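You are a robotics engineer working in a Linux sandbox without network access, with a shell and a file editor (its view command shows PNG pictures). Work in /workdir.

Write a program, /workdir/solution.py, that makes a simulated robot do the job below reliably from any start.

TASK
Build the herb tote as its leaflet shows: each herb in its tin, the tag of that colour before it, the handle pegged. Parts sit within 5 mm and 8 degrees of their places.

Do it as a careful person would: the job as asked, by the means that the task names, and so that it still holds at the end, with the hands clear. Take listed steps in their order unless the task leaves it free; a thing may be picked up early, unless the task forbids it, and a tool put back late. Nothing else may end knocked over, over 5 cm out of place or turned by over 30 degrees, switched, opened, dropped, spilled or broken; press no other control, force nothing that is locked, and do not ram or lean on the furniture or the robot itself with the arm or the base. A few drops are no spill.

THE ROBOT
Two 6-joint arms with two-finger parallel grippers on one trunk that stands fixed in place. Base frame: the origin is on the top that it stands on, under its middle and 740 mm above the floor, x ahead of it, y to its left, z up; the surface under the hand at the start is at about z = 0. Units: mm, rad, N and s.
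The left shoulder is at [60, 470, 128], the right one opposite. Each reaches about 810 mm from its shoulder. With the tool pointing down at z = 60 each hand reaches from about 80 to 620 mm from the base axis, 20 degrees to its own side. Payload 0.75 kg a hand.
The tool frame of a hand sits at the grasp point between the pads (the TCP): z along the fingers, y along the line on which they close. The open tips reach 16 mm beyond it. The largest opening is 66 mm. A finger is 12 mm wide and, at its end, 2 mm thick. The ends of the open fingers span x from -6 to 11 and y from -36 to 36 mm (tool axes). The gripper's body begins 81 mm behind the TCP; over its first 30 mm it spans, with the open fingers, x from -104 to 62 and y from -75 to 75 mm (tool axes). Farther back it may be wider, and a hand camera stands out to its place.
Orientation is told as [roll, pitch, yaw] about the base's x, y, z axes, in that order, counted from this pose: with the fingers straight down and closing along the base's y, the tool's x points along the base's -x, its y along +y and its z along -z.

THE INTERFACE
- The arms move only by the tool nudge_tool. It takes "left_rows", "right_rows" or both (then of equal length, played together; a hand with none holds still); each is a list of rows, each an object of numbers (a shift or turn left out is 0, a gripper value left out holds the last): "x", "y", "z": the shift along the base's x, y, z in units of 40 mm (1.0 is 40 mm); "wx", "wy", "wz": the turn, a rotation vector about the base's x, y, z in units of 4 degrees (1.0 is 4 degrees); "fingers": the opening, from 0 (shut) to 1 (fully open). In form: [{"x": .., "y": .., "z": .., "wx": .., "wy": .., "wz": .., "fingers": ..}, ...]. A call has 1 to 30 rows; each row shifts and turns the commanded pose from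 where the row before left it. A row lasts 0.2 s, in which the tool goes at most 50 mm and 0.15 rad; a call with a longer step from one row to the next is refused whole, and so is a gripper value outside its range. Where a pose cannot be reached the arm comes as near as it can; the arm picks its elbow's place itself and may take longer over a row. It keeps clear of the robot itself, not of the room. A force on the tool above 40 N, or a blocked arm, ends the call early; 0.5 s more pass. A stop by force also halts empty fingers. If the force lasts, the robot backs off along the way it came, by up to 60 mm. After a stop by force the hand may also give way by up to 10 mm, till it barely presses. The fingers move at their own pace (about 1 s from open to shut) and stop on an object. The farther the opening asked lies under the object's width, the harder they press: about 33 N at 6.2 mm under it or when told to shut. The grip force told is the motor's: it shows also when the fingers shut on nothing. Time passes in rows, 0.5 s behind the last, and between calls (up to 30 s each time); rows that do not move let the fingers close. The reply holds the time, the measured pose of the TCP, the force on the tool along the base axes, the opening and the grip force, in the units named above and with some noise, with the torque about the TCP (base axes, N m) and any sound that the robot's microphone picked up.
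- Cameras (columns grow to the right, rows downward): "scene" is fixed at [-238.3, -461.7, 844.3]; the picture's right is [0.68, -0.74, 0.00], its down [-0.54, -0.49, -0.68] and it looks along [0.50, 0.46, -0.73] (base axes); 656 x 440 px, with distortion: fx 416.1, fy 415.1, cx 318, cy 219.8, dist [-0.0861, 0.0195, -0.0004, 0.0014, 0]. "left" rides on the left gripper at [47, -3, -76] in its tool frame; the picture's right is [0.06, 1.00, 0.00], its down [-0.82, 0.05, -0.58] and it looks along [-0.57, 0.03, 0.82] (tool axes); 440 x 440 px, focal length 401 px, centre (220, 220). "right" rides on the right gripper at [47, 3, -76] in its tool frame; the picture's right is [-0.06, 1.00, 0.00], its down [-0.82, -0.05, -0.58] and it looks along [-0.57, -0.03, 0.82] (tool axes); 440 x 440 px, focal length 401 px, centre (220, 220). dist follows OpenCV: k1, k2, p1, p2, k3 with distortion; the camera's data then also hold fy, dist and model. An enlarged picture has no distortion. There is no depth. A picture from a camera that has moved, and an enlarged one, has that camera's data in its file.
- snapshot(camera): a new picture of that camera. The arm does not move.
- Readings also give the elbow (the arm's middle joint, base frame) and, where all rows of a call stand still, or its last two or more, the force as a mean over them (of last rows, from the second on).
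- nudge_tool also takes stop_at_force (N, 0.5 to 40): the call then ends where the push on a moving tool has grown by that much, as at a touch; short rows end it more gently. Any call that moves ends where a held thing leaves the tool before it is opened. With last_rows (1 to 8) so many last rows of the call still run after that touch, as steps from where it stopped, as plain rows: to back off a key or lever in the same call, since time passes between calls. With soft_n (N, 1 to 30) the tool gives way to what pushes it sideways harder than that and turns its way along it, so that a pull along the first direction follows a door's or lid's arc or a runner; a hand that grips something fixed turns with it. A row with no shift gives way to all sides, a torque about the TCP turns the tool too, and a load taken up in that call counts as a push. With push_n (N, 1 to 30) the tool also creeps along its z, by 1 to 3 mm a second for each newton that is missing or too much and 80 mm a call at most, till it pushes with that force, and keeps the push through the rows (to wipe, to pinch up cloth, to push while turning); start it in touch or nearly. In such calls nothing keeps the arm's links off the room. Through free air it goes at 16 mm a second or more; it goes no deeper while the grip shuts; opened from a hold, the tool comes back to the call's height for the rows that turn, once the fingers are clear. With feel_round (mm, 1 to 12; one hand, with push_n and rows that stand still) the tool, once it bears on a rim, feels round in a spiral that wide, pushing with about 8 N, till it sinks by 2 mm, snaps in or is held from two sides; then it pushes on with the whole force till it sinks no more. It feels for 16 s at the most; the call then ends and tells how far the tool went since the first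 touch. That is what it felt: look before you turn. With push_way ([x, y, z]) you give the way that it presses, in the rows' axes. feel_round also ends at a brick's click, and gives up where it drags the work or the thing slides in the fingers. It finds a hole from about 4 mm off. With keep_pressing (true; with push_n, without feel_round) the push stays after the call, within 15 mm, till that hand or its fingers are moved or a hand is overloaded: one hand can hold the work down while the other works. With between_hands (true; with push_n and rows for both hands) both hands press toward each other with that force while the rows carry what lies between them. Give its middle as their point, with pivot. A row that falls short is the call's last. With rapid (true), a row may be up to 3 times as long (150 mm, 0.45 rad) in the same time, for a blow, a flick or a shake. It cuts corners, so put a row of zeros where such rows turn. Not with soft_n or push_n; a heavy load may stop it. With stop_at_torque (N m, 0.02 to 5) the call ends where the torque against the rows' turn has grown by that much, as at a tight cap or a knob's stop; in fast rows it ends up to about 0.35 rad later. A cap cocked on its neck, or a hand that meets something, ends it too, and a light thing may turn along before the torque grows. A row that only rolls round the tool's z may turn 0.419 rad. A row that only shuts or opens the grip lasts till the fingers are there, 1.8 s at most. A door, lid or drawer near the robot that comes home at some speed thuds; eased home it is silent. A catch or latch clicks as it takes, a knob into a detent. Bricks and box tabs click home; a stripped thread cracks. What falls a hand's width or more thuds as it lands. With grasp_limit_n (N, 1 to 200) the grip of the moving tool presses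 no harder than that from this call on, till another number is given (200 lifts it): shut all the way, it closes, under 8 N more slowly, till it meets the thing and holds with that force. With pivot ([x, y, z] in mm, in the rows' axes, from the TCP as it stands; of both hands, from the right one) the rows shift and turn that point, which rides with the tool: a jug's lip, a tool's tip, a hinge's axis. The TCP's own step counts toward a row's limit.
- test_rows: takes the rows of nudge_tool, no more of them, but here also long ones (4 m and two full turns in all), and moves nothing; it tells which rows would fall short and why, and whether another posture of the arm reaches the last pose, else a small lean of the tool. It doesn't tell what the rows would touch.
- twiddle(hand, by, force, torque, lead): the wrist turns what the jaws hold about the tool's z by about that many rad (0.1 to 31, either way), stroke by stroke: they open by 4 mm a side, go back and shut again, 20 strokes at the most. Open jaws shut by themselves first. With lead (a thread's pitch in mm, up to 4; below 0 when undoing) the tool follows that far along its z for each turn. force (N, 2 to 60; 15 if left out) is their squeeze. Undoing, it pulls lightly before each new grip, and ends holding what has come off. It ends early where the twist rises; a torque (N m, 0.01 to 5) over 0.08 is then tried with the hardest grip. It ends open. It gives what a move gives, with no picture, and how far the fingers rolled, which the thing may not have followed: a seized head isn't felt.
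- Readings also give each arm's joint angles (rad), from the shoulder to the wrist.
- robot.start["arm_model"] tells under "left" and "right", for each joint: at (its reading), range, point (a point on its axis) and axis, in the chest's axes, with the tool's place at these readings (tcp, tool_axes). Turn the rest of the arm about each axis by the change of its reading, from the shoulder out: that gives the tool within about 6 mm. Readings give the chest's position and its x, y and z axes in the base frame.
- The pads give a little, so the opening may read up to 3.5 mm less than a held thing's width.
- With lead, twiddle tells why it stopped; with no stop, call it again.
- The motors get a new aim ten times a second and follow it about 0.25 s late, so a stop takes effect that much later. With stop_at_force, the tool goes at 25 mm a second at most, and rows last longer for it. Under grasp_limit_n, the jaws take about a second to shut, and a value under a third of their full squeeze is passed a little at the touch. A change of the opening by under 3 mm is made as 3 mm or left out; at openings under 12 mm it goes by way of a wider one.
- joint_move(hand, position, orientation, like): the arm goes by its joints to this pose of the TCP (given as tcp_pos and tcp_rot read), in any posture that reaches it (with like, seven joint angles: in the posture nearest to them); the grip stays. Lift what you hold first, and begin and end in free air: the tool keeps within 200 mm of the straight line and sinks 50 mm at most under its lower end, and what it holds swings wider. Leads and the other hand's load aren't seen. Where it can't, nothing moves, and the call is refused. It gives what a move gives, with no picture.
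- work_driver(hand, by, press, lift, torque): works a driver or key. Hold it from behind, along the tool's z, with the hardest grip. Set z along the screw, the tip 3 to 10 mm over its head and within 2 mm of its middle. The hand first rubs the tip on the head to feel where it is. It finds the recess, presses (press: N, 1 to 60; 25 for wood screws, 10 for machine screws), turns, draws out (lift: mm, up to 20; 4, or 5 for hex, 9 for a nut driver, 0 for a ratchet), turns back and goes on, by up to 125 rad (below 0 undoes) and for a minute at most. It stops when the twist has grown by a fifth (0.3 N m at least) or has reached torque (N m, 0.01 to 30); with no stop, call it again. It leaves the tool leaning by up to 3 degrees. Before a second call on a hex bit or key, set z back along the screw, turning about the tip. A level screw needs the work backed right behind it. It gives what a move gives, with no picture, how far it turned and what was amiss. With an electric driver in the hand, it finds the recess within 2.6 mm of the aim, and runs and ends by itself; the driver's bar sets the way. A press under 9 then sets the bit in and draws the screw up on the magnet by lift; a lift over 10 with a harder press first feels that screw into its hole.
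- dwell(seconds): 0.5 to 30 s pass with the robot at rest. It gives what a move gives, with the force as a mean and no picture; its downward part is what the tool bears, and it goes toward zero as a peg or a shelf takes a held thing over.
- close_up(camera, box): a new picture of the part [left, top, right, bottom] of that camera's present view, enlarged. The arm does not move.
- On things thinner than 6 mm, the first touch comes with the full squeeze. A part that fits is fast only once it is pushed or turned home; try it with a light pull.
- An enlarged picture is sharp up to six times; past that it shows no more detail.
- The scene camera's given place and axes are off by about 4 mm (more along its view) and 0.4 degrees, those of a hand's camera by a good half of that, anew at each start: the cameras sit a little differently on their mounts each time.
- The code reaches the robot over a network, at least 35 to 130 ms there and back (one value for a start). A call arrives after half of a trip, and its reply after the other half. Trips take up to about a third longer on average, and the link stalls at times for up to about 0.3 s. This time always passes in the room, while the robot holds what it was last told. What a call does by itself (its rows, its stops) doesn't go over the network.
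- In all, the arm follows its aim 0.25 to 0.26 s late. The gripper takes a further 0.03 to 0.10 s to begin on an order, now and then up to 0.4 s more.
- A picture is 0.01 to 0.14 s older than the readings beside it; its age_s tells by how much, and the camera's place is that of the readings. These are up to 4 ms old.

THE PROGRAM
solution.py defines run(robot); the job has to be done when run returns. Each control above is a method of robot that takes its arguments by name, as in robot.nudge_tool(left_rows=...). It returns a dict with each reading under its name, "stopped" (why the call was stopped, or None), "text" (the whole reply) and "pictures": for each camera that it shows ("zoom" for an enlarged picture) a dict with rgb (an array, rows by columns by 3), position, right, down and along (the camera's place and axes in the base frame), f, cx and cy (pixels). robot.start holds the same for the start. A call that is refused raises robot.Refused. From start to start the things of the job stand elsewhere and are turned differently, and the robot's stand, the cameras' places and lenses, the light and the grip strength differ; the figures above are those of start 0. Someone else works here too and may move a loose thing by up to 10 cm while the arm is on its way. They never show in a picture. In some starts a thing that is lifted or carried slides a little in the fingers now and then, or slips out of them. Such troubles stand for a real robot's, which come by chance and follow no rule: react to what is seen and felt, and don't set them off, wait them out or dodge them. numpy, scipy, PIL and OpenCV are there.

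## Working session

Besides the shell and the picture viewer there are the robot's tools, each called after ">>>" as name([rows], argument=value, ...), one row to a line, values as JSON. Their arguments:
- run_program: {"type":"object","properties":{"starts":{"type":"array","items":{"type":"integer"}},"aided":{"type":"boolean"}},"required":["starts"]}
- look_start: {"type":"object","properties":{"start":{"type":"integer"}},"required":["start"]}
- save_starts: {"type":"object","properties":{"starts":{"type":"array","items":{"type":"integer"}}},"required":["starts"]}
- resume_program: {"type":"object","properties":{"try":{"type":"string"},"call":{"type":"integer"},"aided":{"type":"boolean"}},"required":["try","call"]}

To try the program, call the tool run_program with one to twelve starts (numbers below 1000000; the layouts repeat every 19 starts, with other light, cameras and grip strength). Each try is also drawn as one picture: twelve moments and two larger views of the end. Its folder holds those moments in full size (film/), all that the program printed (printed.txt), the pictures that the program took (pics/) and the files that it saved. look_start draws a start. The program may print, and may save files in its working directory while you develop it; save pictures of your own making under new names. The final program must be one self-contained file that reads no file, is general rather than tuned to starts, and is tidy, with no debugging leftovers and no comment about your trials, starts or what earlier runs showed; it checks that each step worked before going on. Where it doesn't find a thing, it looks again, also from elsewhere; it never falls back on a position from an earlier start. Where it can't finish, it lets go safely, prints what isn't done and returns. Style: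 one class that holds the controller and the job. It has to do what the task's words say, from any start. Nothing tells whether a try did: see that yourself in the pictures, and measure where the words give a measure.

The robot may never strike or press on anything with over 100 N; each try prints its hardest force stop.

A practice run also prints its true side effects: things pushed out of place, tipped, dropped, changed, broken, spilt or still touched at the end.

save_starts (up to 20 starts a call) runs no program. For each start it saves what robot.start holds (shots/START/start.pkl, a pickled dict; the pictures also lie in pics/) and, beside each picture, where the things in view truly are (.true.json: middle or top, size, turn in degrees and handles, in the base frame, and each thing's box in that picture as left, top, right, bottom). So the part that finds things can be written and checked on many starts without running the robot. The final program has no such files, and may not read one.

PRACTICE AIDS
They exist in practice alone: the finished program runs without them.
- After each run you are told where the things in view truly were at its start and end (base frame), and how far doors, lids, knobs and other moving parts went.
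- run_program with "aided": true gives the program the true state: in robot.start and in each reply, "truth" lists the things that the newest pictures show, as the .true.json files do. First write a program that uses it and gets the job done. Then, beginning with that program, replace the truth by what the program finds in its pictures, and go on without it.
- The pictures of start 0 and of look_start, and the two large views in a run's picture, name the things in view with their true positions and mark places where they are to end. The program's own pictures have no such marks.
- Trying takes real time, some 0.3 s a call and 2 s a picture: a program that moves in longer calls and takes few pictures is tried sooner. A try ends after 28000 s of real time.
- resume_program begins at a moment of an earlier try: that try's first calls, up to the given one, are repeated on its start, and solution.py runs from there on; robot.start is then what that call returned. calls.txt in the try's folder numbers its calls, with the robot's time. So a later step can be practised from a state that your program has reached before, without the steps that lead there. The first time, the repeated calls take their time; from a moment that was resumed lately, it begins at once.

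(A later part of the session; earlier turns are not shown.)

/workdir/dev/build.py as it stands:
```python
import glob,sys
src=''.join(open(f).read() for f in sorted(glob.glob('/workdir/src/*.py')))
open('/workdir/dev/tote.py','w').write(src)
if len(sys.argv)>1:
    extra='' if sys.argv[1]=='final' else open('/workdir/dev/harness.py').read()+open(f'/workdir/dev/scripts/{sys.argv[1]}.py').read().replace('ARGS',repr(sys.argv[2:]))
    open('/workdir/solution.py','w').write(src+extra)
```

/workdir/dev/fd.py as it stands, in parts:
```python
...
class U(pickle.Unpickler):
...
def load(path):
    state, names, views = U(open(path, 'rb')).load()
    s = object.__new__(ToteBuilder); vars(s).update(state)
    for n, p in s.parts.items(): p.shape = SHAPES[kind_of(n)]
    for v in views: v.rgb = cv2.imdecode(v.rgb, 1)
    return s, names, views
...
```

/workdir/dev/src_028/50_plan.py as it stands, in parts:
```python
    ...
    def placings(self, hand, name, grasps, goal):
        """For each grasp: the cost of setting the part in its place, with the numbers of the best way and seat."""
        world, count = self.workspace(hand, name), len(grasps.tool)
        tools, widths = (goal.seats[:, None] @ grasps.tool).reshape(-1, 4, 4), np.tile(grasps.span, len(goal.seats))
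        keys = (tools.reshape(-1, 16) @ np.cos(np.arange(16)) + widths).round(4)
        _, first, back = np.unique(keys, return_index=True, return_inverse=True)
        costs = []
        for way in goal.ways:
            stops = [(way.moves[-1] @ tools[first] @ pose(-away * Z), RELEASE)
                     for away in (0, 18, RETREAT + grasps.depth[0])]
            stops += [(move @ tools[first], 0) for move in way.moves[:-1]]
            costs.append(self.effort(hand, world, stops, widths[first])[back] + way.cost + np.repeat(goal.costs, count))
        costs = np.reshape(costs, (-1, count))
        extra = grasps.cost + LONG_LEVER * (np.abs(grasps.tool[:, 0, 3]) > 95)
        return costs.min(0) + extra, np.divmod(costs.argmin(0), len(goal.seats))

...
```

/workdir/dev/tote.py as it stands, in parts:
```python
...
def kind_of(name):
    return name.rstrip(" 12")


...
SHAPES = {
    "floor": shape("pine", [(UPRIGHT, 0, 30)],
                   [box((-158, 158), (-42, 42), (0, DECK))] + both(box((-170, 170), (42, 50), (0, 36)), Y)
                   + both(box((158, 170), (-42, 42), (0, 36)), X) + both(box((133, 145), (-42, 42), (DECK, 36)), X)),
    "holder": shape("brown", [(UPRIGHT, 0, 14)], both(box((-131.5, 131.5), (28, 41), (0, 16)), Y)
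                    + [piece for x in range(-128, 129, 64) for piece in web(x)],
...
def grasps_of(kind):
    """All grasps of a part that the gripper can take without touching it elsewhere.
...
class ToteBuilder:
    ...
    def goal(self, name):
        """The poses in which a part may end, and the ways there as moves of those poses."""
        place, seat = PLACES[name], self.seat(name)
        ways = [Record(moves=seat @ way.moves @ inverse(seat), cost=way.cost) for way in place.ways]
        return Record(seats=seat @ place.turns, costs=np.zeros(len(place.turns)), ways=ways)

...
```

```bash
cd /workdir; cat dev/harness.py dev/scripts/b.py; cat dev/p2.py | head -80; grep -n "basil" runs/028_start28/log.txt | head -40 | cut -c1-220
```

```text
# ==================================================================== development harness
import os, pickle, time, traceback
np.set_printoptions(precision=1, suppress=True, linewidth=250)
START = int(os.getcwd().split('start')[-1].split('_')[0]) if 'start' in os.getcwd() else -1


def fmt(v):
    if isinstance(v, (float, np.floating)): return f'{v:.2f}'
    if isinstance(v, np.ndarray): return str(v[:3, 3]) if v.shape == (4, 4) else str(v) if v.size <= 6 else f'<{v.shape}>'
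    if isinstance(v, Record): return ''
    if isinstance(v, (list, tuple)): return ','.join(v) if v and all(isinstance(x, str) for x in v) else f'#{len(v)}'
    return str(v)


class Dev(ToteBuilder):
    calls, depth, shots, truth, pictures, patience = 0, 0, 0, None, True, 8

    def say(s, *a):
        with open('log.txt', 'a') as f: print(f'{s.calls:4d} {time.process_time():4.0f} ' + ' ' * s.depth, *a, file=f)

    def call(s, name, **k):
        r = s.dropping(k)
        if r: return r
        r = super().call(name, **k); s.calls += 1; s.reply = r
        for t in r.get('truth') or (): vars(s).setdefault('seen_true', []).append(t)
        if r.get('truth'): s.truth = r['truth']
        for h in HANDS if 'left_joint angles' in r else ():
            d = np.delete(r[h + '_joint angles'], 2) - s.read[h]
            if getattr(s, 'signs', None) is None: s.signs = {}
            if np.abs(np.abs(np.delete(r[h + '_joint angles'], 2))[[0, 3, 5]] - np.abs(s.read[h])[[0, 3, 5]]).max() > 0.05: s.say('JOINTS', h, r[h + '_joint angles'], s.read[h].round(3).tolist())
        odd = [l for l in r['text'].split('\n') if l.strip() and not l.startswith(('left_', 'right_', 'chest', 'time', 'stops so far')) and 'joints allow' not in l]
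        if name != 'close_up' and (r.get('stopped') or odd): s.say('!!', name, r.get('stopped'), ' | '.join(odd)[:300])
        return r

    drop_in = None

    def dropping(s, k):
        """Dev only: opens the fingers a little at a chosen row, to practise the recovery."""
        for h in s.held:
            rows = k.get(h + '_rows')
            if rows and 'x' in rows[0] and s.drop_in is not None and len(s.held) == 1:
                if s.drop_in < len(rows):
                    rows = rows[:s.drop_in + 3]; rows[s.drop_in]['fingers'] = min(1.0, (s.width[h] + 7) / 66); s.drop_in = None
                    s.say('DROP', s.held[h].name, s.middle(s.held[h].name))
                    s.call('nudge_tool', **{h + '_rows': rows + [{}, {}]})
                    return dict(s.call('nudge_tool', **{h + '_rows': [{'fingers': 0.0}, {}]}), stopped='dropped')
                s.drop_in -= len(rows)

    def slim(s, views): return [Record(**{k: (cv2.imencode('.jpg', v, [1, 97, cv2.IMWRITE_JPEG_SAMPLING_FACTOR, cv2.IMWRITE_JPEG_SAMPLING_FACTOR_444])[1] if k == 'rgb' else v) for k, v in vars(w).items() if k in ('camera', 'rgb', 'focal', 'size', 'centre', 'given', 'told', 'width', 'tool', 'pose')}) for w in views]

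    def store(s, label, *more):
        os.makedirs('dumps', exist_ok=True)
        state = {k: v for k, v in vars(s).items() if k not in ('robot', 'reply', 'lens', 'parts', 'mishaps')}
        state['parts'] = {n: Record(pose=p.pose) for n, p in s.parts.items()}
        pickle.dump((state, *more), open(f'dumps/{label}.pkl', 'wb'))

    def keep(s, label):
        pickle.dump({k: v for k, v in vars(s).items() if k not in ('robot', 'reply', 'mishaps')}, open(f'ck_{label.replace(" ", "_")}.pkl', 'wb')); s.say('CHECKPOINT', label, s.calls)

    @classmethod
    def load_from(cls, robot, path):
        s = object.__new__(cls); vars(s).update(pickle.load(open(path, 'rb'))); s.robot = robot; s.depth = s.trouble_count = 0; s.bold = False; vars(s).setdefault("fallen", {}); vars(s).setdefault("setbacks", {h: [] for h in HANDS}); s.mishaps = (RuntimeError, ValueError, LookupError, robot.Refused)
        for n, p in s.parts.items(): p.shape = SHAPES[kind_of(n)]
        return s

    def fit(s, bodies, views, worlds=None):
        before = [b.pose for b in bodies]
        r = super().fit(bodies, views, worlds)
        if worlds is None and hasattr(s, 'stocked') and not hasattr(views[0], 'refit'):
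            for v in r.views if r else (): v.refit = True
            s.shots += 1
            s.say(f'fit#{s.shots}', ''.join(v.camera[0] for v in views), ' '.join(
                f'[{b.name} s{b.support:.2f} n{b.seen} d{step_between(p @ pose(b.model.middle), b.pose @ pose(b.model.middle)) * np.repeat([1, 57.3], 3)}]' for b, p in zip(bodies, before)))
            if r and s.pictures:
                ims = []
                for k, v in enumerate(r.views):
                    sc = 440 / v.rgb.shape[0]; im = cv2.resize(v.rgb[..., ::-1], None, fx=sc, fy=sc); m = r.marks.view == k
                    pts = np.zeros((0, 3)); 
                    for p, a in zip((s.project(v, r.marks.points[m]) + .5) * sc, r.agreement[m]): cv2.circle(im, (int(p[0]), int(p[1])), 1, (0, 255, 0) if a > .3 else (0, 0, 255), -1)
                    ims.append(im)
                os.makedirs('dbg', exist_ok=True); cv2.imwrite(f'dbg/{s.shots:03d}.jpg', np.hstack(ims), [1, 85])
        return r

    dump = ()

    def measure(s, names, views):
        if names[0] in s.dump:
            os.makedirs('dumps', exist_ok=True)
            state = {k: v for k, v in vars(s).items() if k not in ('robot', 'reply', 'lens', 'parts', 'mishaps')}
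            state['parts'] = {n: Record(pose=p.pose) for n, p in s.parts.items()}
            slim = [Record(**{k: (cv2.imencode('.png', v)[1] if k == 'rgb' else v) for k, v in vars(w).items() if k in ('camera', 'rgb', 'focal', 'size', 'centre', 'given', 'told', 'width', 'tool', 'pose')}) for w in views]
            pickle.dump((state, names, slim), open(f'dumps/{s.shots + 1:03d}.pkl', 'wb'))
        return super().measure(names, views)

    def find(s, name, views, centre=None, radius=0, anyhow=False):
        if anyhow and (name not in TAGS or radius != 20) or name == 'peg 2' and not hasattr(s, 'stocked'):
            s.store(f'find{s.calls}_{name.replace(" ", "_")}', name, s.slim(views), centre)
        r = super().find(name, views, centre, radius, anyhow)
        s.say('find', name, r, *([s.middle(name), 'up', s.where(name)[2, :3]] if r else [])); return r

    def lose(s, name): s.say('LOST', name, s.middle(name)); super().lose(name)

    def set_fingers(s, hand, opening, squeeze=200):
        c = s.calls; super().set_fingers(hand, opening, squeeze)
        if s.calls > c and opening < 66: s.say('fingers', hand, round(float(opening), 1), '->', s.width[hand], s.reply[hand + '_finger_force'])

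    def advance(s, hand, goal, way):
        r = super().advance(hand, goal, way)
        s.say(f'advance short {r:.1f} err', step_between(goal, s.tool(hand)) * np.repeat([1, 57.3], 3), 'F', np.array(s.reply.get(hand + '_contact_force', 0)), 'w', s.width[hand]); return r

    def peck(s, hand, tool, spots, back, within):
        super().peck(hand, tool, spots, back, within)
        s.say('peck', *(apply(s.tool(hand), spots) - apply(tool, spots)), 'F', np.array(s.reply[hand + '_contact_force']))

    def attempt(s, action, name):
        def watched(name):
            try: action(name)
            except (ValueError, LookupError, s.robot.Refused): s.say('BUG', traceback.format_exc()); print('BUG'); raise
        ok = super().attempt(watched, name)
        if not ok:
            s.say('TROUBLE', name, s.troubles[name]); s.trouble_count = getattr(s, 'trouble_count', 0) + 1
            if s.trouble_count < 7: print(s.calls, name, s.troubles[name])
            if s.trouble_count >= s.patience: raise SystemError('patience')
        elif action == s.install: s.keep(name)
        return ok

    def colour_shares(s, name, views):
        r = super().colour_shares(name, views); s.say('shares', name, r if r is None else f'{r[0]:.2f} {r.max():.2f} {r.mean():.2f}'); return r

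    def plan(s, name, goal):
        c = super().plan(name, goal)
        s.say('plan', name, f'give {int(s.bold)}', (round(float(c.cost), 1), [f"{h} w{g.width:.0f} k{getattr(g, 'skew', 0)} at{apply(g.tool, np.array([2.5, 0, 11])).round()} z{g.tool[:3, 2]}" for h, g in c.steps])); return c

    def travel(s, hand, q):
        ok = super().travel(hand, q)
        if not ok: s.say('travel failed', hand, np.round(q, 2).tolist(), 'clear', s.clearance(hand, np.array([s.joints(hand), q]), s.obstacles(hand), hand_balls(s.width[hand], s.load(hand))))
        return ok


def traced(name, short=False):
    def method(s, *a, **k):
        if not short: s.say('>', name, *map(fmt, a))
        s.depth += 1
        try: r = getattr(super(Dev, s), name)(*a, **k)
        finally: s.depth -= 1
        if short: s.say(name, *map(fmt, a[:1]), '=', fmt(r) if not isinstance(r, tuple) else ' '.join(map(fmt, r)))
        elif r is not None and not isinstance(r, Record): s.say('<', name, fmt(r))
        return r
    setattr(Dev, name, method)


for name_ in ('locate', 'pick', 'hand_over', 'put', 'insert', 'thread', 'let_go', 'is_home', 'set_down', 'even_out', 'shuffle', 'pair_up', 'stopover'): traced(name_)
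for name_ in ('settle', 'misfit', 'line_up'): traced(name_, True)


def begin(robot, args):
    if args and args[0].endswith('.pkl'): return Dev.load_from(robot, '/workdir/runs/' + args[0])
    s = Dev(robot); s.take_stock(); s.stocked = True; s.keep('stock'); return s


def attempt(s, f, *a):
    try: f(*a); return True
    except RuntimeError as e: s.say('TROUBLE', e); print(*a, e)
    except Exception: s.say(traceback.format_exc()); print(traceback.format_exc()[-500:])


def run(robot):
    args = ARGS
    try:
        s = begin(robot, args)
        for names in STEPS:
            if not s.do_step(names) or names[0] in args: break
        else: s.say('FINAL'); s.do_step([name for name in TAGS + PEGS if not s.stays(name)])
        for hand in HANDS: s.rest(hand)
        print('left:', [n for n in PLACES if n not in s.built][:3], s.calls)
    except SystemError: print('gave up', s.calls)
    except Exception: print(traceback.format_exc()[-500:])
# offline dry run of the whole job: plans and routes, no pictures
from ds import *
import os
def desc(hand,g,P):
    T=P@g.tool; return f"{hand[0]} w{g.width:.0f} at{apply(g.tool,np.array([2.5,0,11])).round().astype(int).tolist()} t{np.degrees(np.arccos(-T[2,2])):.0f}".replace(', ',',')
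def setup(n):
    s,*_=cal(n); s.parts,s.room=pickle.load(open(f'/workdir/dev/cache/stock{n}.pkl','rb'))
    if not any(r.corners[:,2].max()>1000 for r in s.room): s.room.append(s.wall)
    for k,p in s.parts.items(): p.shape=SHAPES[kind_of(k)]
    for h in HANDS: s.read[h]=REST[h]-s.offset[h]
    s.bold=False
    return s
def go(s,h,T):
    q=T if T.ndim==1 else s.solve(h,T); t=time.time(); p=s.route(h,q,s.obstacles(h),hand_balls(s.width[h],s.load(h))); assert p is None or np.allclose(p[-1],q); s.pl.append(0 if p is None else (np.abs(np.diff(np.vstack([s.joints(h),p]),axis=0))@SWING).sum()/(np.abs(q-s.joints(h))@SWING+1e-9)); s.read[h]=q-s.offset[h]; s.rt.append(time.time()-t); return p is not None
def jump(s,h,T): s.read[h]=s.solve(h,T)-s.offset[h]
def dry(s,name,c,goal):
    bad=''
    for k,(h,g) in enumerate(c.steps):
        if k:
            gv=OTHER[h]; F=c.meetings[k-1]
            if F is None: return bad+'M'
            bad+='m'*(not go(s,gv,F@inverse(s.held[gv].grip)))
        s.width[h]=min(66,g.width+getattr(g,'play',16)); T=skewed(s.where(name),getattr(g,'skew',0))@g.tool
        bad+='g'*(not go(s,h,T@pose(-(STANDOFF+g.depth)*Z))); jump(s,h,T); s.width[h]=g.width
        if k:
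            s.parts[name].pose=s.where(name); del s.held[gv]; jump(s,gv,s.tool(gv)@pose(-RETREAT*Z))
        s.held[h]=Record(name=name,grip=inverse(g.tool),grasp=g)
        if k: bad+='r'*(not go(s,gv,REST[gv]))
        else: jump(s,h,pose(LIFT*Z)@T)
    cost,(w,t)=s.placings(h,name,s.present_grasp(h),goal); mv=goal.ways[w[0]].moves; T=goal.seats[t[0]]@g.tool; s.way_no=w[0]
    bad+='p'*(not go(s,h,mv[0]@T)); del s.held[h]; s.parts[name].pose=goal.seats[t[0]]; jump(s,h,mv[-1]@T@pose(-(RETREAT+g.depth)*Z)); s.width[h]=g.width+RELEASE
    return bad+'b'*(not go(s,h,REST[h]))
def leg(s,n,name,c):
    P=s.where(name); ok=c.cost<np.inf; bad=dry(s,name,c,c.goal) if ok else ''; s.held={}
    for h in HANDS: s.read[h]=REST[h]-s.offset[h]
    if int(sys.argv[1])>1: print(n,f'{name:10s} bold {s.bold}',(round(float(c.cost),1),bad,int(s.way_no),[desc(h,g,P if k==0 else s.where(name))+f" k{getattr(g,'skew',0)}" for k,(h,g) in enumerate(c.steps)]) if ok else None,flush=True)
    return f"{c.cost:.0f}{'abc'[len(c.steps)-1]}{bad.upper()}{'!'*s.bold}" if ok else 'None'
if __name__=='__main__':
  only=os.environ.get('ONLY')
  for n in FULL[int(sys.argv[1])::2] if int(sys.argv[1])<2 else map(int,sys.argv[1:]):
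    s=setup(n); row=[]; s.rt=[0]; s.pl=[1]
    for name in PLACES:
        if name not in s.parts: s.parts[name]=Record(shape=SHAPES[kind_of(name)],pose=s.seat(name)); row.append('-'); continue
        if not only or any(o in name for o in only.split(',')):
            txt=''
            if name==PEGS[0]: s.pair_up(PEGS)
            for o in s.in_the_way(name) if name not in TAGS+PEGS else (): txt+='['+leg(s,n,o,s.plan(o,s.parking(o,s.middle(o))))+']'
            c=s.next_leg(name); txt+=leg(s,n,name,c)
            if not c.final: txt+='>'+leg(s,n,name,s.plan(name,s.goal(name)))
            row.append(txt)
        s.parts[name].pose=s.seat(name); s.built.append(name)
    print(f'{n:2d}',' '.join(f'{r:4s}' for r in row),f'route max {max(s.rt):.1f}',flush=True)
15: 130   25  find basil True [ 116.  -277.8   64.4] up [-0. -0.  1.]
266: 549   65  > locate basil
267: 560   65   fit#58 slrrr [basil s0.81 n170 d[ 0.2  0.3  0.3 -0.3  0.1  0. ]]
268: 560   65  misfit basil = 573.40 0.01
269: 560   66  plan basil give 0 (7.9, ['right w44 k0.0 at[ 0. -0. 66.] z[ 0.1 -0.2 -1. ]', 'left w43 k0 at[ 1.  1. 58.] z[0.3 0.4 0.9]'])
270: 560   66  > pick basil right 
272: 565   66   fit#59 r [basil s0.00 n0 d[0. 0. 0. 0. 0. 0.]]
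273: 565   66   shares basil 0.99 0.99 0.91
275: 567   66   fit#60 r [basil s0.00 n0 d[0. 0. 0. 0. 0. 0.]]
276: 567   66   shares basil 0.98 0.98 0.93
278: 569   66   fit#61 r [basil s0.00 n0 d[0. 0. 0. 0. 0. 0.]]
279: 569   66   shares basil 1.00 1.00 0.95
284: 576   67  > hand_over basil left  [404.2 -45.2 275.2]
285: 585   67   fit#62 srll [basil s0.81 n120 d[ 0.3  0.9 -0.1  0.2 -0.1 -0.1]]
287: 589   67   fit#63 l [basil s0.83 n52 d[-0.6  0.7 -0.  -1.1 -0.1 -0.5]]
289: 591   67   fit#64 l [basil s0.86 n52 d[-0.   0.5  0.  -0.1  0.1 -0. ]]
291: 593   67   fit#65 l [basil s0.88 n52 d[ 0.1 -0.2 -0.3  0.4  0.   0.2]]
297: 601   67  > put basil left
298: 601   67  TROUBLE basil it sat badly in the fingers
299: 601   68  plan basil give 0 (11.9, ['left w43 k0 at[ 1.  2. 58.] z[0.2 0.4 0.9]', 'right w44 k0 at[ 1. -0. 67.] z[ 0.8 -0.5 -0.3]'])
300: 601   68  > hand_over basil right  [342.3  96.1 375.7]
301: 611   68   fit#66 slrr [basil s0.76 n164 d[ 0.2 -0.9 -0.5 -0.1 -1.3 -1.2]]
303: 617   68   fit#67 r [basil s0.81 n10 d[-1.8 -0.5  0.8 -0.  -0.1 -0. ]]
305: 620   68   fit#68 r [basil s0.85 n11 d[-1.7 -0.5  0.7 -0.  -0.2 -0.2]]
307: 622   68   fit#69 r [basil s0.89 n11 d[-1.8 -0.6  0.7 -0.   0.1  0.1]]
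313: 633   68  > put basil right
314: 633   68  TROUBLE basil it sat badly in the fingers
315: 633   72  plan basil give 0 (1.1, ['right w44 k0 at[ 2.  2. 66.] z[ 0.8 -0.5 -0.3]'])
316: 633   72  > set_down basil 
317: 643   73   fit#70 srll [basil s0.79 n107 d[-0.4  2.4 -0.5  0.   0.6  0. ]]
428: 855   83  > locate basil
429: 863   83   fit#98 slrrr [basil s0.78 n180 d[-0.5  0.1  0.2 -0.1 -0.2  0. ]]
430: 863   83  misfit basil = 367.12 0.01
431: 863   84  plan basil give 0 (2.1, ['left w44 k0.0 at[ 0.  0. 66.] z[ 0.5  0.1 -0.9]'])
432: 863   84  > pick basil left 
434: 868   84   fit#99 l [basil s0.85 n14 d[ 0.1  0.6 -0.   0.1 -0.2  0. ]]
436: 871   84   fit#100 l [basil s0.90 n18 d[-0.2  0.6 -0.   0.1 -0.1  0. ]]
438: 873   84   fit#101 l [basil s0.93 n22 d[-0.1  0.2 -0.   0.   0.   0. ]]
443: 882   84  > put basil left
444: 889   84    fit#102 slr [basil s0.65 n99 d[0.8 0.4 0.1 0.5 0.  0. ]] [blue tin s0.77 n92 d[-0.6 -0.3 -0.3  0.6  0.3 -0. ]] [floor s0.75 n45 d[-0.2 -0.1 -0.2  0.  -0.  -0. ]]
```

```bash
cd /workdir; python3 dev/build.py >/dev/null; cd dev; cat > t1.py <<'E'
from fd import *
s=object.__new__(ToteBuilder); vars(s).update(U(open('/workdir/runs/028_start28/ck_white_tin.pkl','rb')).load())
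for n,p in s.parts.items(): p.shape=SHAPES[kind_of(n)]
g=grasps_of('basil'); goal=s.goal('basil')
tools, widths = (goal.seats[:, None] @ g.tool).reshape(-1, 4, 4), np.tile(g.span, len(goal.seats))
h=(tools.reshape(-1, 16) @ np.cos(np.arange(16)) + widths)
for d in (4,6,7,8,9,10):
    _, first, back = np.unique(h.round(d), return_index=True, return_inverse=True)
    print(d,len(h),len(first),(np.abs(tools[first][back]-tools).max((1,2))>1e-3).sum())
E
OMP_NUM_THREADS=1 python3 t1.py
```

```text
4 33408 1390 48
6 33408 1392 0
7 33408 1392 0
8 33408 1392 0
9 33408 1392 0
10 33408 1392 0
```

```bash
cd /workdir; cat dev/ed.py; sed -i 's/+ widths).round(4)/+ widths).round(8)/' src/50_plan.py; cat src/10_solids.py src/20_arm.py
```

```text
def sub(p,a,b):
    p='/workdir/'+p; t=open(p).read(); assert t.count(a)==1,(p,t.count(a),a); open(p,'w').write(t.replace(a,b))
def method(p,name,new):
    """replace a whole method (or top-level def) by new text"""
    import re
    p='/workdir/'+p; t=open(p).read(); m=re.search(r'^( *)def '+name+r'\(',t,re.M); assert m,(p,name)
    ind=m.group(1); e=re.search(r'\n\n+'+ind+r'(def |@|# ---)|\n\n+\S',t[m.start():]); end=m.start()+e.start()+1 if e else len(t)
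    open(p,'w').write(t[:m.start()]+new.lstrip('\n')+t[end:])
# -------------------------------------------------------------------- solids

def box(x, y, z):
    return np.array(list(itertools.product(x, y, z)), float)


def ring(radius, z, sides=12):
    angle = np.arange(sides) * 2 * np.pi / sides
    return np.stack([radius * np.cos(angle), radius * np.sin(angle), np.full(sides, float(z))], 1)


def drum(radius, low, high, top=None):
    return np.vstack([ring(radius, low), ring(radius if top is None else top, high)])


def convex(points):
    """A convex solid: its corners, its planes (padded to one count) and the ends of its edges."""
    hull = ConvexHull(points)
    _, first, face = np.unique(hull.equations.round(2) + 0.0, axis=0, return_index=True, return_inverse=True)
    ridges = [np.delete(hull.simplices[a], k) for a, beside in enumerate(hull.neighbors)
              for k, b in enumerate(beside) if a < b and face[a] != face[b]]
    return Record(corners=points[hull.vertices], planes=np.resize(hull.equations[first], (max(14, len(first)), 4)),
                  ridges=points[np.array(ridges)])


def dots_on(solids, spacing):
    """Points along the edges of solids."""
    dots = [np.linspace(a, b, int(np.linalg.norm(b - a) / spacing) + 2)
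            for solid in solids for a, b in solid.ridges]
    return np.unique(np.vstack(dots).round(2), axis=0)


def balls_in(corners, cell):
    """Balls (x, y, z, radius) that fill a box."""
    low, size = corners.min(0), np.ptp(corners, axis=0)
    count = np.ceil(size / cell).astype(int)
    centres = low + (box(*map(range, count)) + 0.5) * size / count
    return np.c_[centres, np.full(len(centres), 0.43 * np.linalg.norm(size / count))]


def gather(placed):
    """Arrays for quick tests, from (owner, pose, solid) entries."""
    planes, low, high = [], [], []
    for _, frame, solid in placed:
        normals, corners = solid.planes[:, :3] @ frame[:3, :3].T, apply(frame, solid.corners)
        planes.append(np.c_[normals, solid.planes[:, 3] - normals @ frame[:3, 3]])
        low.append(corners.min(0))
        high.append(corners.max(0))
    return Record(owners=[entry[0] for entry in placed], planes=np.array(planes, np.float32).reshape(-1, 14, 4),
                  low=np.reshape(low, (-1, 3)), high=np.reshape(high, (-1, 3)))


def gaps(world, points, radii, enough=25.0):
    """For each set of balls, its least distance from the solids of a world, up to `enough`."""
    result = np.full(points.shape[:-1], enough, np.float32)
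    flat, least = np.ascontiguousarray(points.reshape(-1, 3).T, np.float32), result.reshape(-1)
    radii = np.broadcast_to(radii, result.shape).reshape(-1).astype(np.float32)
    low, high = flat - (radii + enough), flat + (radii + enough)
    for k in np.flatnonzero(((world.low < high.max(1)) & (world.high > low.min(1))).all(1)):
        near = np.flatnonzero(low[2] < world.high[k, 2])
        for axis in (1, 0):
            near = near[(low[axis, near] < world.high[k, axis]) & (high[axis, near] > world.low[k, axis])]
        if len(near):
            sides = np.maximum(world.planes[k, :, :3] @ flat[:, near] + world.planes[k, :, 3:], -99)
            outside = np.maximum(world.low[k, :, None] - flat[:, near], flat[:, near] - world.high[k, :, None])
            bounds = np.linalg.norm(np.maximum(outside, 0), axis=0)
            distance = np.maximum(sides.max(0), np.where(bounds > 0, bounds, -99))
            least[near] = np.minimum(least[near], distance - radii[near])
    return result.min(-1)


def burial(world, eye, points, slack=0.0):
    """For each point: what share of its way to the eye lies behind the solids, shrunk by `slack`."""
    result = np.zeros(len(points), np.float32)
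    rays = (eye - points).astype(np.float32)
    middle, radius = (world.low + world.high) / 2, np.linalg.norm(world.high - world.low, axis=1) / 2
    along = np.clip((middle - eye) @ unit(-rays).T, 0, np.linalg.norm(rays, axis=1))
    miss = ((middle - eye) ** 2).sum(1)[:, None] - 2 * along * ((middle - eye) @ unit(-rays).T) + along ** 2
    for k, close in enumerate(miss < radius[:, None] ** 2):
        near = np.flatnonzero(close)
        if len(near):
            normals = world.planes[k, :, :3]
            depth, rate = normals @ points[near].T + world.planes[k, :, 3:] + slack, normals @ rays[near].T
            cross = -depth / np.where(np.abs(rate) < 1e-6, 1e-6, rate)
            enter = np.where(rate <= -1e-6, cross, 0).max(0, initial=0)
            leave = np.where(rate > -1e-6, cross, 1).min(0, initial=1)
            result[near] = np.maximum(result[near], leave * (enter < leave))
    return result


def hidden(world, eye, points, slack=0.0):
    return burial(world, eye, points, slack) > 0


# -------------------------------------------------------------------- the robot's shape

def finger_piece(*sections):
    """A stretch of the finger on the +y side of the shut gripper, from (z, x range, y range) cuts."""
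    return convex(np.vstack([box(x, y, (z,)) for z, x, y in sections]))


FINGER_CUTS = ((TIP, (-1, 8), (0, 1.8)), (0, (-9, 13), (1.5, 9.5)), (-30, (-22, 20), (4, 24.5)),
               (-45, (-27, 28), (5.5, 28)), (-68, (-21, 21), (7.5, 28)))
FINGER = [finger_piece(a, b) for a, b in zip(FINGER_CUTS, FINGER_CUTS[1:])]
FINGER_DOTS = dots_on(FINGER, 7.0)
# Boxes of the arm: index of the link frame, corners, size of the balls that stand for the box.
ARM_BOXES = ((1, box((-22, 22), (-50, 50), (-25, 75)), 60), (1, box((-17, 17), (-22, 22), (75, 270)), 50),
             (1, box((-22, 85), (-50, 50), (265, 328)), 60), (2, box((-24, 24), (-52, 52), (-25, 80)), 55),
             (2, box((-20, 20), (-24, 24), (80, 215)), 48), (3, box((-26, 26), (-36, 36), (-90, 22)), 40),
             (4, box((-30, 30), (-33, 33), (0, 75)), 40), (5, box((-40, 16), (-22, 22), (-132, -96)), 30),
             (5, box((-22, 22), (-75, 75), (-96, -68)), 22), (5, box((22, 63), (-12, 12), (-98, -72)), 21),
             (5, box((-112, -62), (-22, 22), (-135, -90)), 26), (5, box((-62, -40), (-16, 16), (-132, -112)), 32))
ARM_SOLIDS = [(link, convex(corners)) for link, corners, _ in ARM_BOXES]
ARM_BALLS = [(link, balls_in(corners, cell)) for link, corners, cell in ARM_BOXES]
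HAND_BALLS = np.vstack([balls for link, balls in ARM_BALLS if link == 5])
FOOT = [convex(drum(106, 0, 22)), convex(drum(68, 22, 82)), convex(drum(60, 82, 150)),
        convex(box((-205, -60), (-48, 48), (0, 72)))]
TRUNK = [convex(drum(47, 0, 50)), convex(drum(40, 50, 115)),
         convex(np.vstack([ring(27, 90), ring(28, 580) - 160 * X])), convex(box((-190, -60), (-60, 60), (580, 760)))]
TABLE = convex(box((-400, 900), (-1200, 1200), (-200, 0)))
UNSEEN = [convex(box((x, 900), (-1200, 1200), (0, z))) for x, z in ((-100, 175), (370, 285), (690, 1200))]
OUTSKIRTS = [convex(box((200, 900), y, (0, 290))) for y in ((-1200, -640), (780, 1200))]
CLUTTER_HEIGHT = 75.0

class ToteBuilder:
    """The controller and the job."""

    def __init__(self, robot):
        self.robot, self.mishaps = robot, (RuntimeError, ValueError, LookupError, robot.Refused)
        self.random = np.random.default_rng(0)
        self.offset = {hand: np.zeros(6) for hand in HANDS}
        self.shift = {hand: np.zeros(3) for hand in HANDS}
        self.shoulder = dict(SHOULDER)
        self.told, self.read, self.width, self.aim = {}, {}, {}, {}
        self.take_readings(robot.start)
        self.way = {hand: np.zeros(6) for hand in HANDS}
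        for hand in HANDS:
            self.aim[hand] = self.read[hand] + self.lead(hand, self.read[hand], np.zeros(6))
        self.parts, self.held, self.fallen, self.troubles, self.room, self.built = {}, {}, {}, {}, [], []
        self.setbacks = {hand: [] for hand in HANDS}
        self.bold = False
        self.given_mount = {"scene": np.eye(4)}
        for hand in HANDS:
            self.given_mount[hand] = inverse(self.tool(hand)) @ self.given_pose(robot.start["pictures"][hand])
        self.mount = dict(self.given_mount)
        self.lens = {camera: robot.start["pictures"][camera] for camera in self.mount}

    # ---------------------------------------------------------------- kinematics

    def links(self, hand, q):
        """The frames of turret, upper arm, forearm, wrist fork, wrist and tool."""
        shifts = (self.shoulder[hand], 0 * Z, UPPER_ARM, FOREARM * Z, 0 * Z, HAND_LENGTH * Z)
        frames = []
        for index, (shift, axis) in enumerate(zip(shifts, (Z, Y, Y, Z, Y, Z))):
            joint = pose(shift, about(axis, q[..., index]))
            frames.append(frames[-1] @ joint if frames else joint)
        return frames

    def tool(self, hand, q=None):
        return self.links(hand, self.joints(hand) if q is None else q)[-1]

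    def motors(self, hand, told):
        return self.solve(hand, pose(self.shift[hand] + self.shoulder[hand] - SHOULDER[hand]) @ told)

    def joints(self, hand):
        return self.read[hand] + self.offset[hand]

    def solve(self, hand, tool):
        """The joint angles for tool poses; a pose beyond reach gives a stretched arm."""
        wrist = tool[..., :3, 3] - HAND_LENGTH * tool[..., :3, 2] - self.shoulder[hand]
        upper, crook = np.linalg.norm(UPPER_ARM), np.arctan2(UPPER_ARM[0], UPPER_ARM[2])
        cosine = ((wrist ** 2).sum(-1) - upper ** 2 - FOREARM ** 2) / (2 * upper * FOREARM)
        bend = np.arccos(np.clip(cosine, -1, 1))
        turret = np.arctan2(wrist[..., 1], wrist[..., 0])
        lean = np.arctan2(np.hypot(wrist[..., 0], wrist[..., 1]), wrist[..., 2])
        lean = lean - np.arctan2(FOREARM * np.sin(bend), upper + FOREARM * np.cos(bend))
        rest = about(Y, -lean - bend) @ about(Z, -turret) @ tool[..., :3, :3]
        return np.stack([turret, lean - crook, bend + crook,
                         np.arctan2(rest[..., 1, 2], rest[..., 0, 2]),
                         np.arccos(np.clip(rest[..., 2, 2], -1, 1)),
                         np.arctan2(rest[..., 2, 1], -rest[..., 2, 0])], -1)

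    def leeway(self, hand, q):
        """How far the joints are from their nearest limit, or the wrist from the turret's axis; negative beyond it."""
        read, lean = q - self.offset[hand], q[..., 1]
        outreach = UPPER_ARM[0] * np.cos(lean) + UPPER_ARM[2] * np.sin(lean) + FOREARM * np.sin(lean + q[..., 2])
        return np.minimum(np.minimum(read - JOINT_LOW, JOINT_HIGH - read).min(-1), (outreach - 80) / 400)

    def jacobian(self, hand, q, point):
        frames = self.links(hand, q)
        axes = np.array([frame[:3, k] for frame, k in zip(frames, (2, 1, 1, 2, 1, 2))])
        origins = np.array([frame[:3, 3] for frame in frames])
        return np.hstack([np.cross(axes, point - origins), axes]).T

    def lead(self, hand, q, way):
        """By how much the aim has to lead the joints while they move that way."""
        frames = self.links(hand, q)
        elbow, wrist, tool = frames[2][..., :3, 3], frames[3][..., :3, 3], frames[5]
        masses = ((0.8, 0.3 * SHOULDER[hand] + 0.7 * elbow, 1), (0.32, 0.67 * elbow + 0.33 * wrist, 2),
                  (0.41, 0.2 * elbow + 0.8 * wrist, 3),
                  (0.9, wrist + 85 * tool[..., :3, 2] - 12 * tool[..., :3, 0], 5))
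        load = np.zeros(q.shape)
        for joint, (frame, k) in enumerate(zip(frames, (2, 1, 1, 2, 1, 2))):
            moment = sum(mass * (at - frame[..., :3, 3]) for mass, at, last in masses if last >= joint)
            load[..., joint] = 9.81e-3 * (moment[..., 0] * frame[..., 1, k] - moment[..., 1] * frame[..., 0, k])
        return SAG * load + way * (PLAY + PLAY_GAIN * np.abs(load))

    # ---------------------------------------------------------------- motion

    def call(self, name, **arguments):
        reply = getattr(self.robot, name)(**arguments)
        if "left_tcp_pos" in reply:
            self.take_readings(reply)
        return reply

    def take_readings(self, reply):
        for hand in HANDS:
            turn = Rotation.from_euler("xyz", reply[hand + "_tcp_rot"]).as_matrix() @ np.diag([-1, 1, -1])
            self.told[hand] = pose(reply[hand + "_tcp_pos"], turn)
            self.read[hand] = self.motors(hand, self.told[hand])
            self.width[hand] = reply[hand + "_gripper_width"]

    def send(self, hand, aims):
        """Plays a list of joint aims as rows. Tells whether all of them ran."""
        start = self.aim[hand]
        chain = [start]
        for aim in aims:
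            step = step_between(*self.tool(hand, np.array([chain[-1], aim])))
            count = int(max(np.linalg.norm(step[:3]) / 46, np.linalg.norm(step[3:]) / 0.14)) + 1
            chain += list(np.linspace(chain[-1], aim, count + 1)[1:])
        tools = self.tool(hand, np.array(chain))
        steps = step_between(tools[:-1], tools[1:]) / np.repeat([40, np.radians(4)], 3)
        rows = [dict(zip(("x", "y", "z", "wx", "wy", "wz"), step.tolist())) for step in steps]
        for first in range(0, len(rows), 30):
            reply = self.call("nudge_tool", **{hand + "_rows": rows[first:first + 30]})
            if reply["stopped"] or "reach" in reply["text"]:
                self.aim[hand] = self.read[hand].copy()
                return False
        self.aim[hand] = chain[-1]
        return True

    def follow(self, hand, path, pace=36.0, learn=0.6):
        """Moves along joint waypoints, at most `pace` mm a row, making up for sag and friction."""
        points = np.vstack([self.joints(hand), path])
        steps = np.diff(points, axis=0)
        lengths = np.abs(steps) @ SWING
        lengths = np.maximum(lengths, 260 * np.abs(steps).max(1)) / pace
        marks = np.r_[0, np.cumsum(lengths + 1e-9)]
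        count = int(np.ceil(marks[-1] * 1.2))
        share = np.arange(1, count + 1) / count
        along = marks[-1] * (share - 0.06 * np.sin(2 * np.pi * share))
        wanted = np.stack([np.interp(along, marks, points[:, j]) for j in range(6)], 1) - self.offset[hand]
        leads = [self.lead(hand, wanted, way) for way in (-1, 1)]
        at, aim, way, driven, aims = self.read[hand], self.aim[hand], self.way[hand], np.zeros(6, bool), []
        for q, down, up in zip(wanted, *leads):
            moving = np.abs(q - at) > 1.5e-4
            way, at = np.where(moving, np.sign(q - at), way), np.where(moving, q, at)
            aim, driven = np.where(moving, q + np.where(way > 0, up, down), aim), driven | moving
            aims.append(aim)
        if not self.send(hand, aims + aims[-1:]):
            for holder in list(self.held):
                self.check_hold(holder)
            return False
        self.way[hand] = way
        now = self.read[hand]
        self.aim[hand] = aim + learn * driven * (now + self.lead(hand, now, way) - aim)
        return True

    def settle(self, hand, goal, points, within=0.6, tries=6, loose=0 * Z):
        """Brings points of the tool to where they are at a goal pose, moving only joints worth their friction."""
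        point, squash = apply(goal, points.mean(0)), np.eye(3) - 0.85 * np.outer(loose, loose)
        levers = np.vstack([squash @ np.c_[np.eye(3), -skew(arm)] for arm in apply(goal, points) - point])
        weight = np.linalg.cholesky(levers.T @ levers / len(points) + np.diag(np.repeat([0, 200], 3))).T
        for attempt in range(tries + 1):
            q = self.joints(hand)
            error = weight @ step_between(self.tool(hand) @ pose(points.mean(0)), goal @ pose(points.mean(0)))
            if np.linalg.norm(error) < within or attempt == tries or (attempt > 1 and np.linalg.norm(error) > 5):
                break
            jacobian = weight @ self.jacobian(hand, q, point)
            reach = np.linalg.norm(jacobian, axis=0)
            best, change = error @ error, None
            for chosen in map(np.array, itertools.product((False, True), repeat=6)):
                used = jacobian * chosen
                step = np.linalg.solve(used.T @ used + np.eye(6), used.T @ error)
                doubt = chosen * reach * np.where(step * self.way[hand] > 0, 1.0e-3, 1.4e-3)
                cost = np.sum((used @ step - error) ** 2) + doubt @ doubt
                if cost < best - 1e-9:
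                    best, change = cost, step
            if change is None or not self.follow(hand, [q + change]):
                break
        return np.linalg.norm(error)

    def line(self, hand, start, end, spacing=8.0):
        """Joint waypoints along the straight way between two tool poses."""
        step = step_between(start, end)
        count = int(max(np.linalg.norm(step[:3]), 150 * np.linalg.norm(step[3:])) / spacing) + 1
        return self.solve(hand, moved(start, np.arange(1, count + 1)[:, None] / count * step))

    def glide(self, hand, goal, pace=14.0, learn=0.6):
        """Goes straight to a tool pose. The other hand makes way if it is empty."""
        path, other = self.line(hand, self.tool(hand), goal), gather(self.arm_solids(OTHER[hand]))
        if self.clearance(hand, path, other, hand_balls(self.width[hand], self.load(hand))).min() < 14:
            self.rest(OTHER[hand])
        return self.follow(hand, path, pace, learn)

    def set_fingers(self, hand, opening, squeeze=200):
        """Opens or shuts a hand; with that many newtons at most."""
        if abs(min(opening, FULL_OPENING) - self.width[hand]) > 2:
            rows = [{"fingers": float(min(opening / FULL_OPENING, 1))}, {}, {}]
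            self.call("nudge_tool", **{hand + "_rows": rows}, grasp_limit_n=squeeze)

    def relax(self, hand):
        """Takes the strain out of the joints, so that the arm neither presses nor springs away."""
        self.send(hand, [self.read[hand] + self.lead(hand, self.read[hand], np.zeros(6))] * 2)
```

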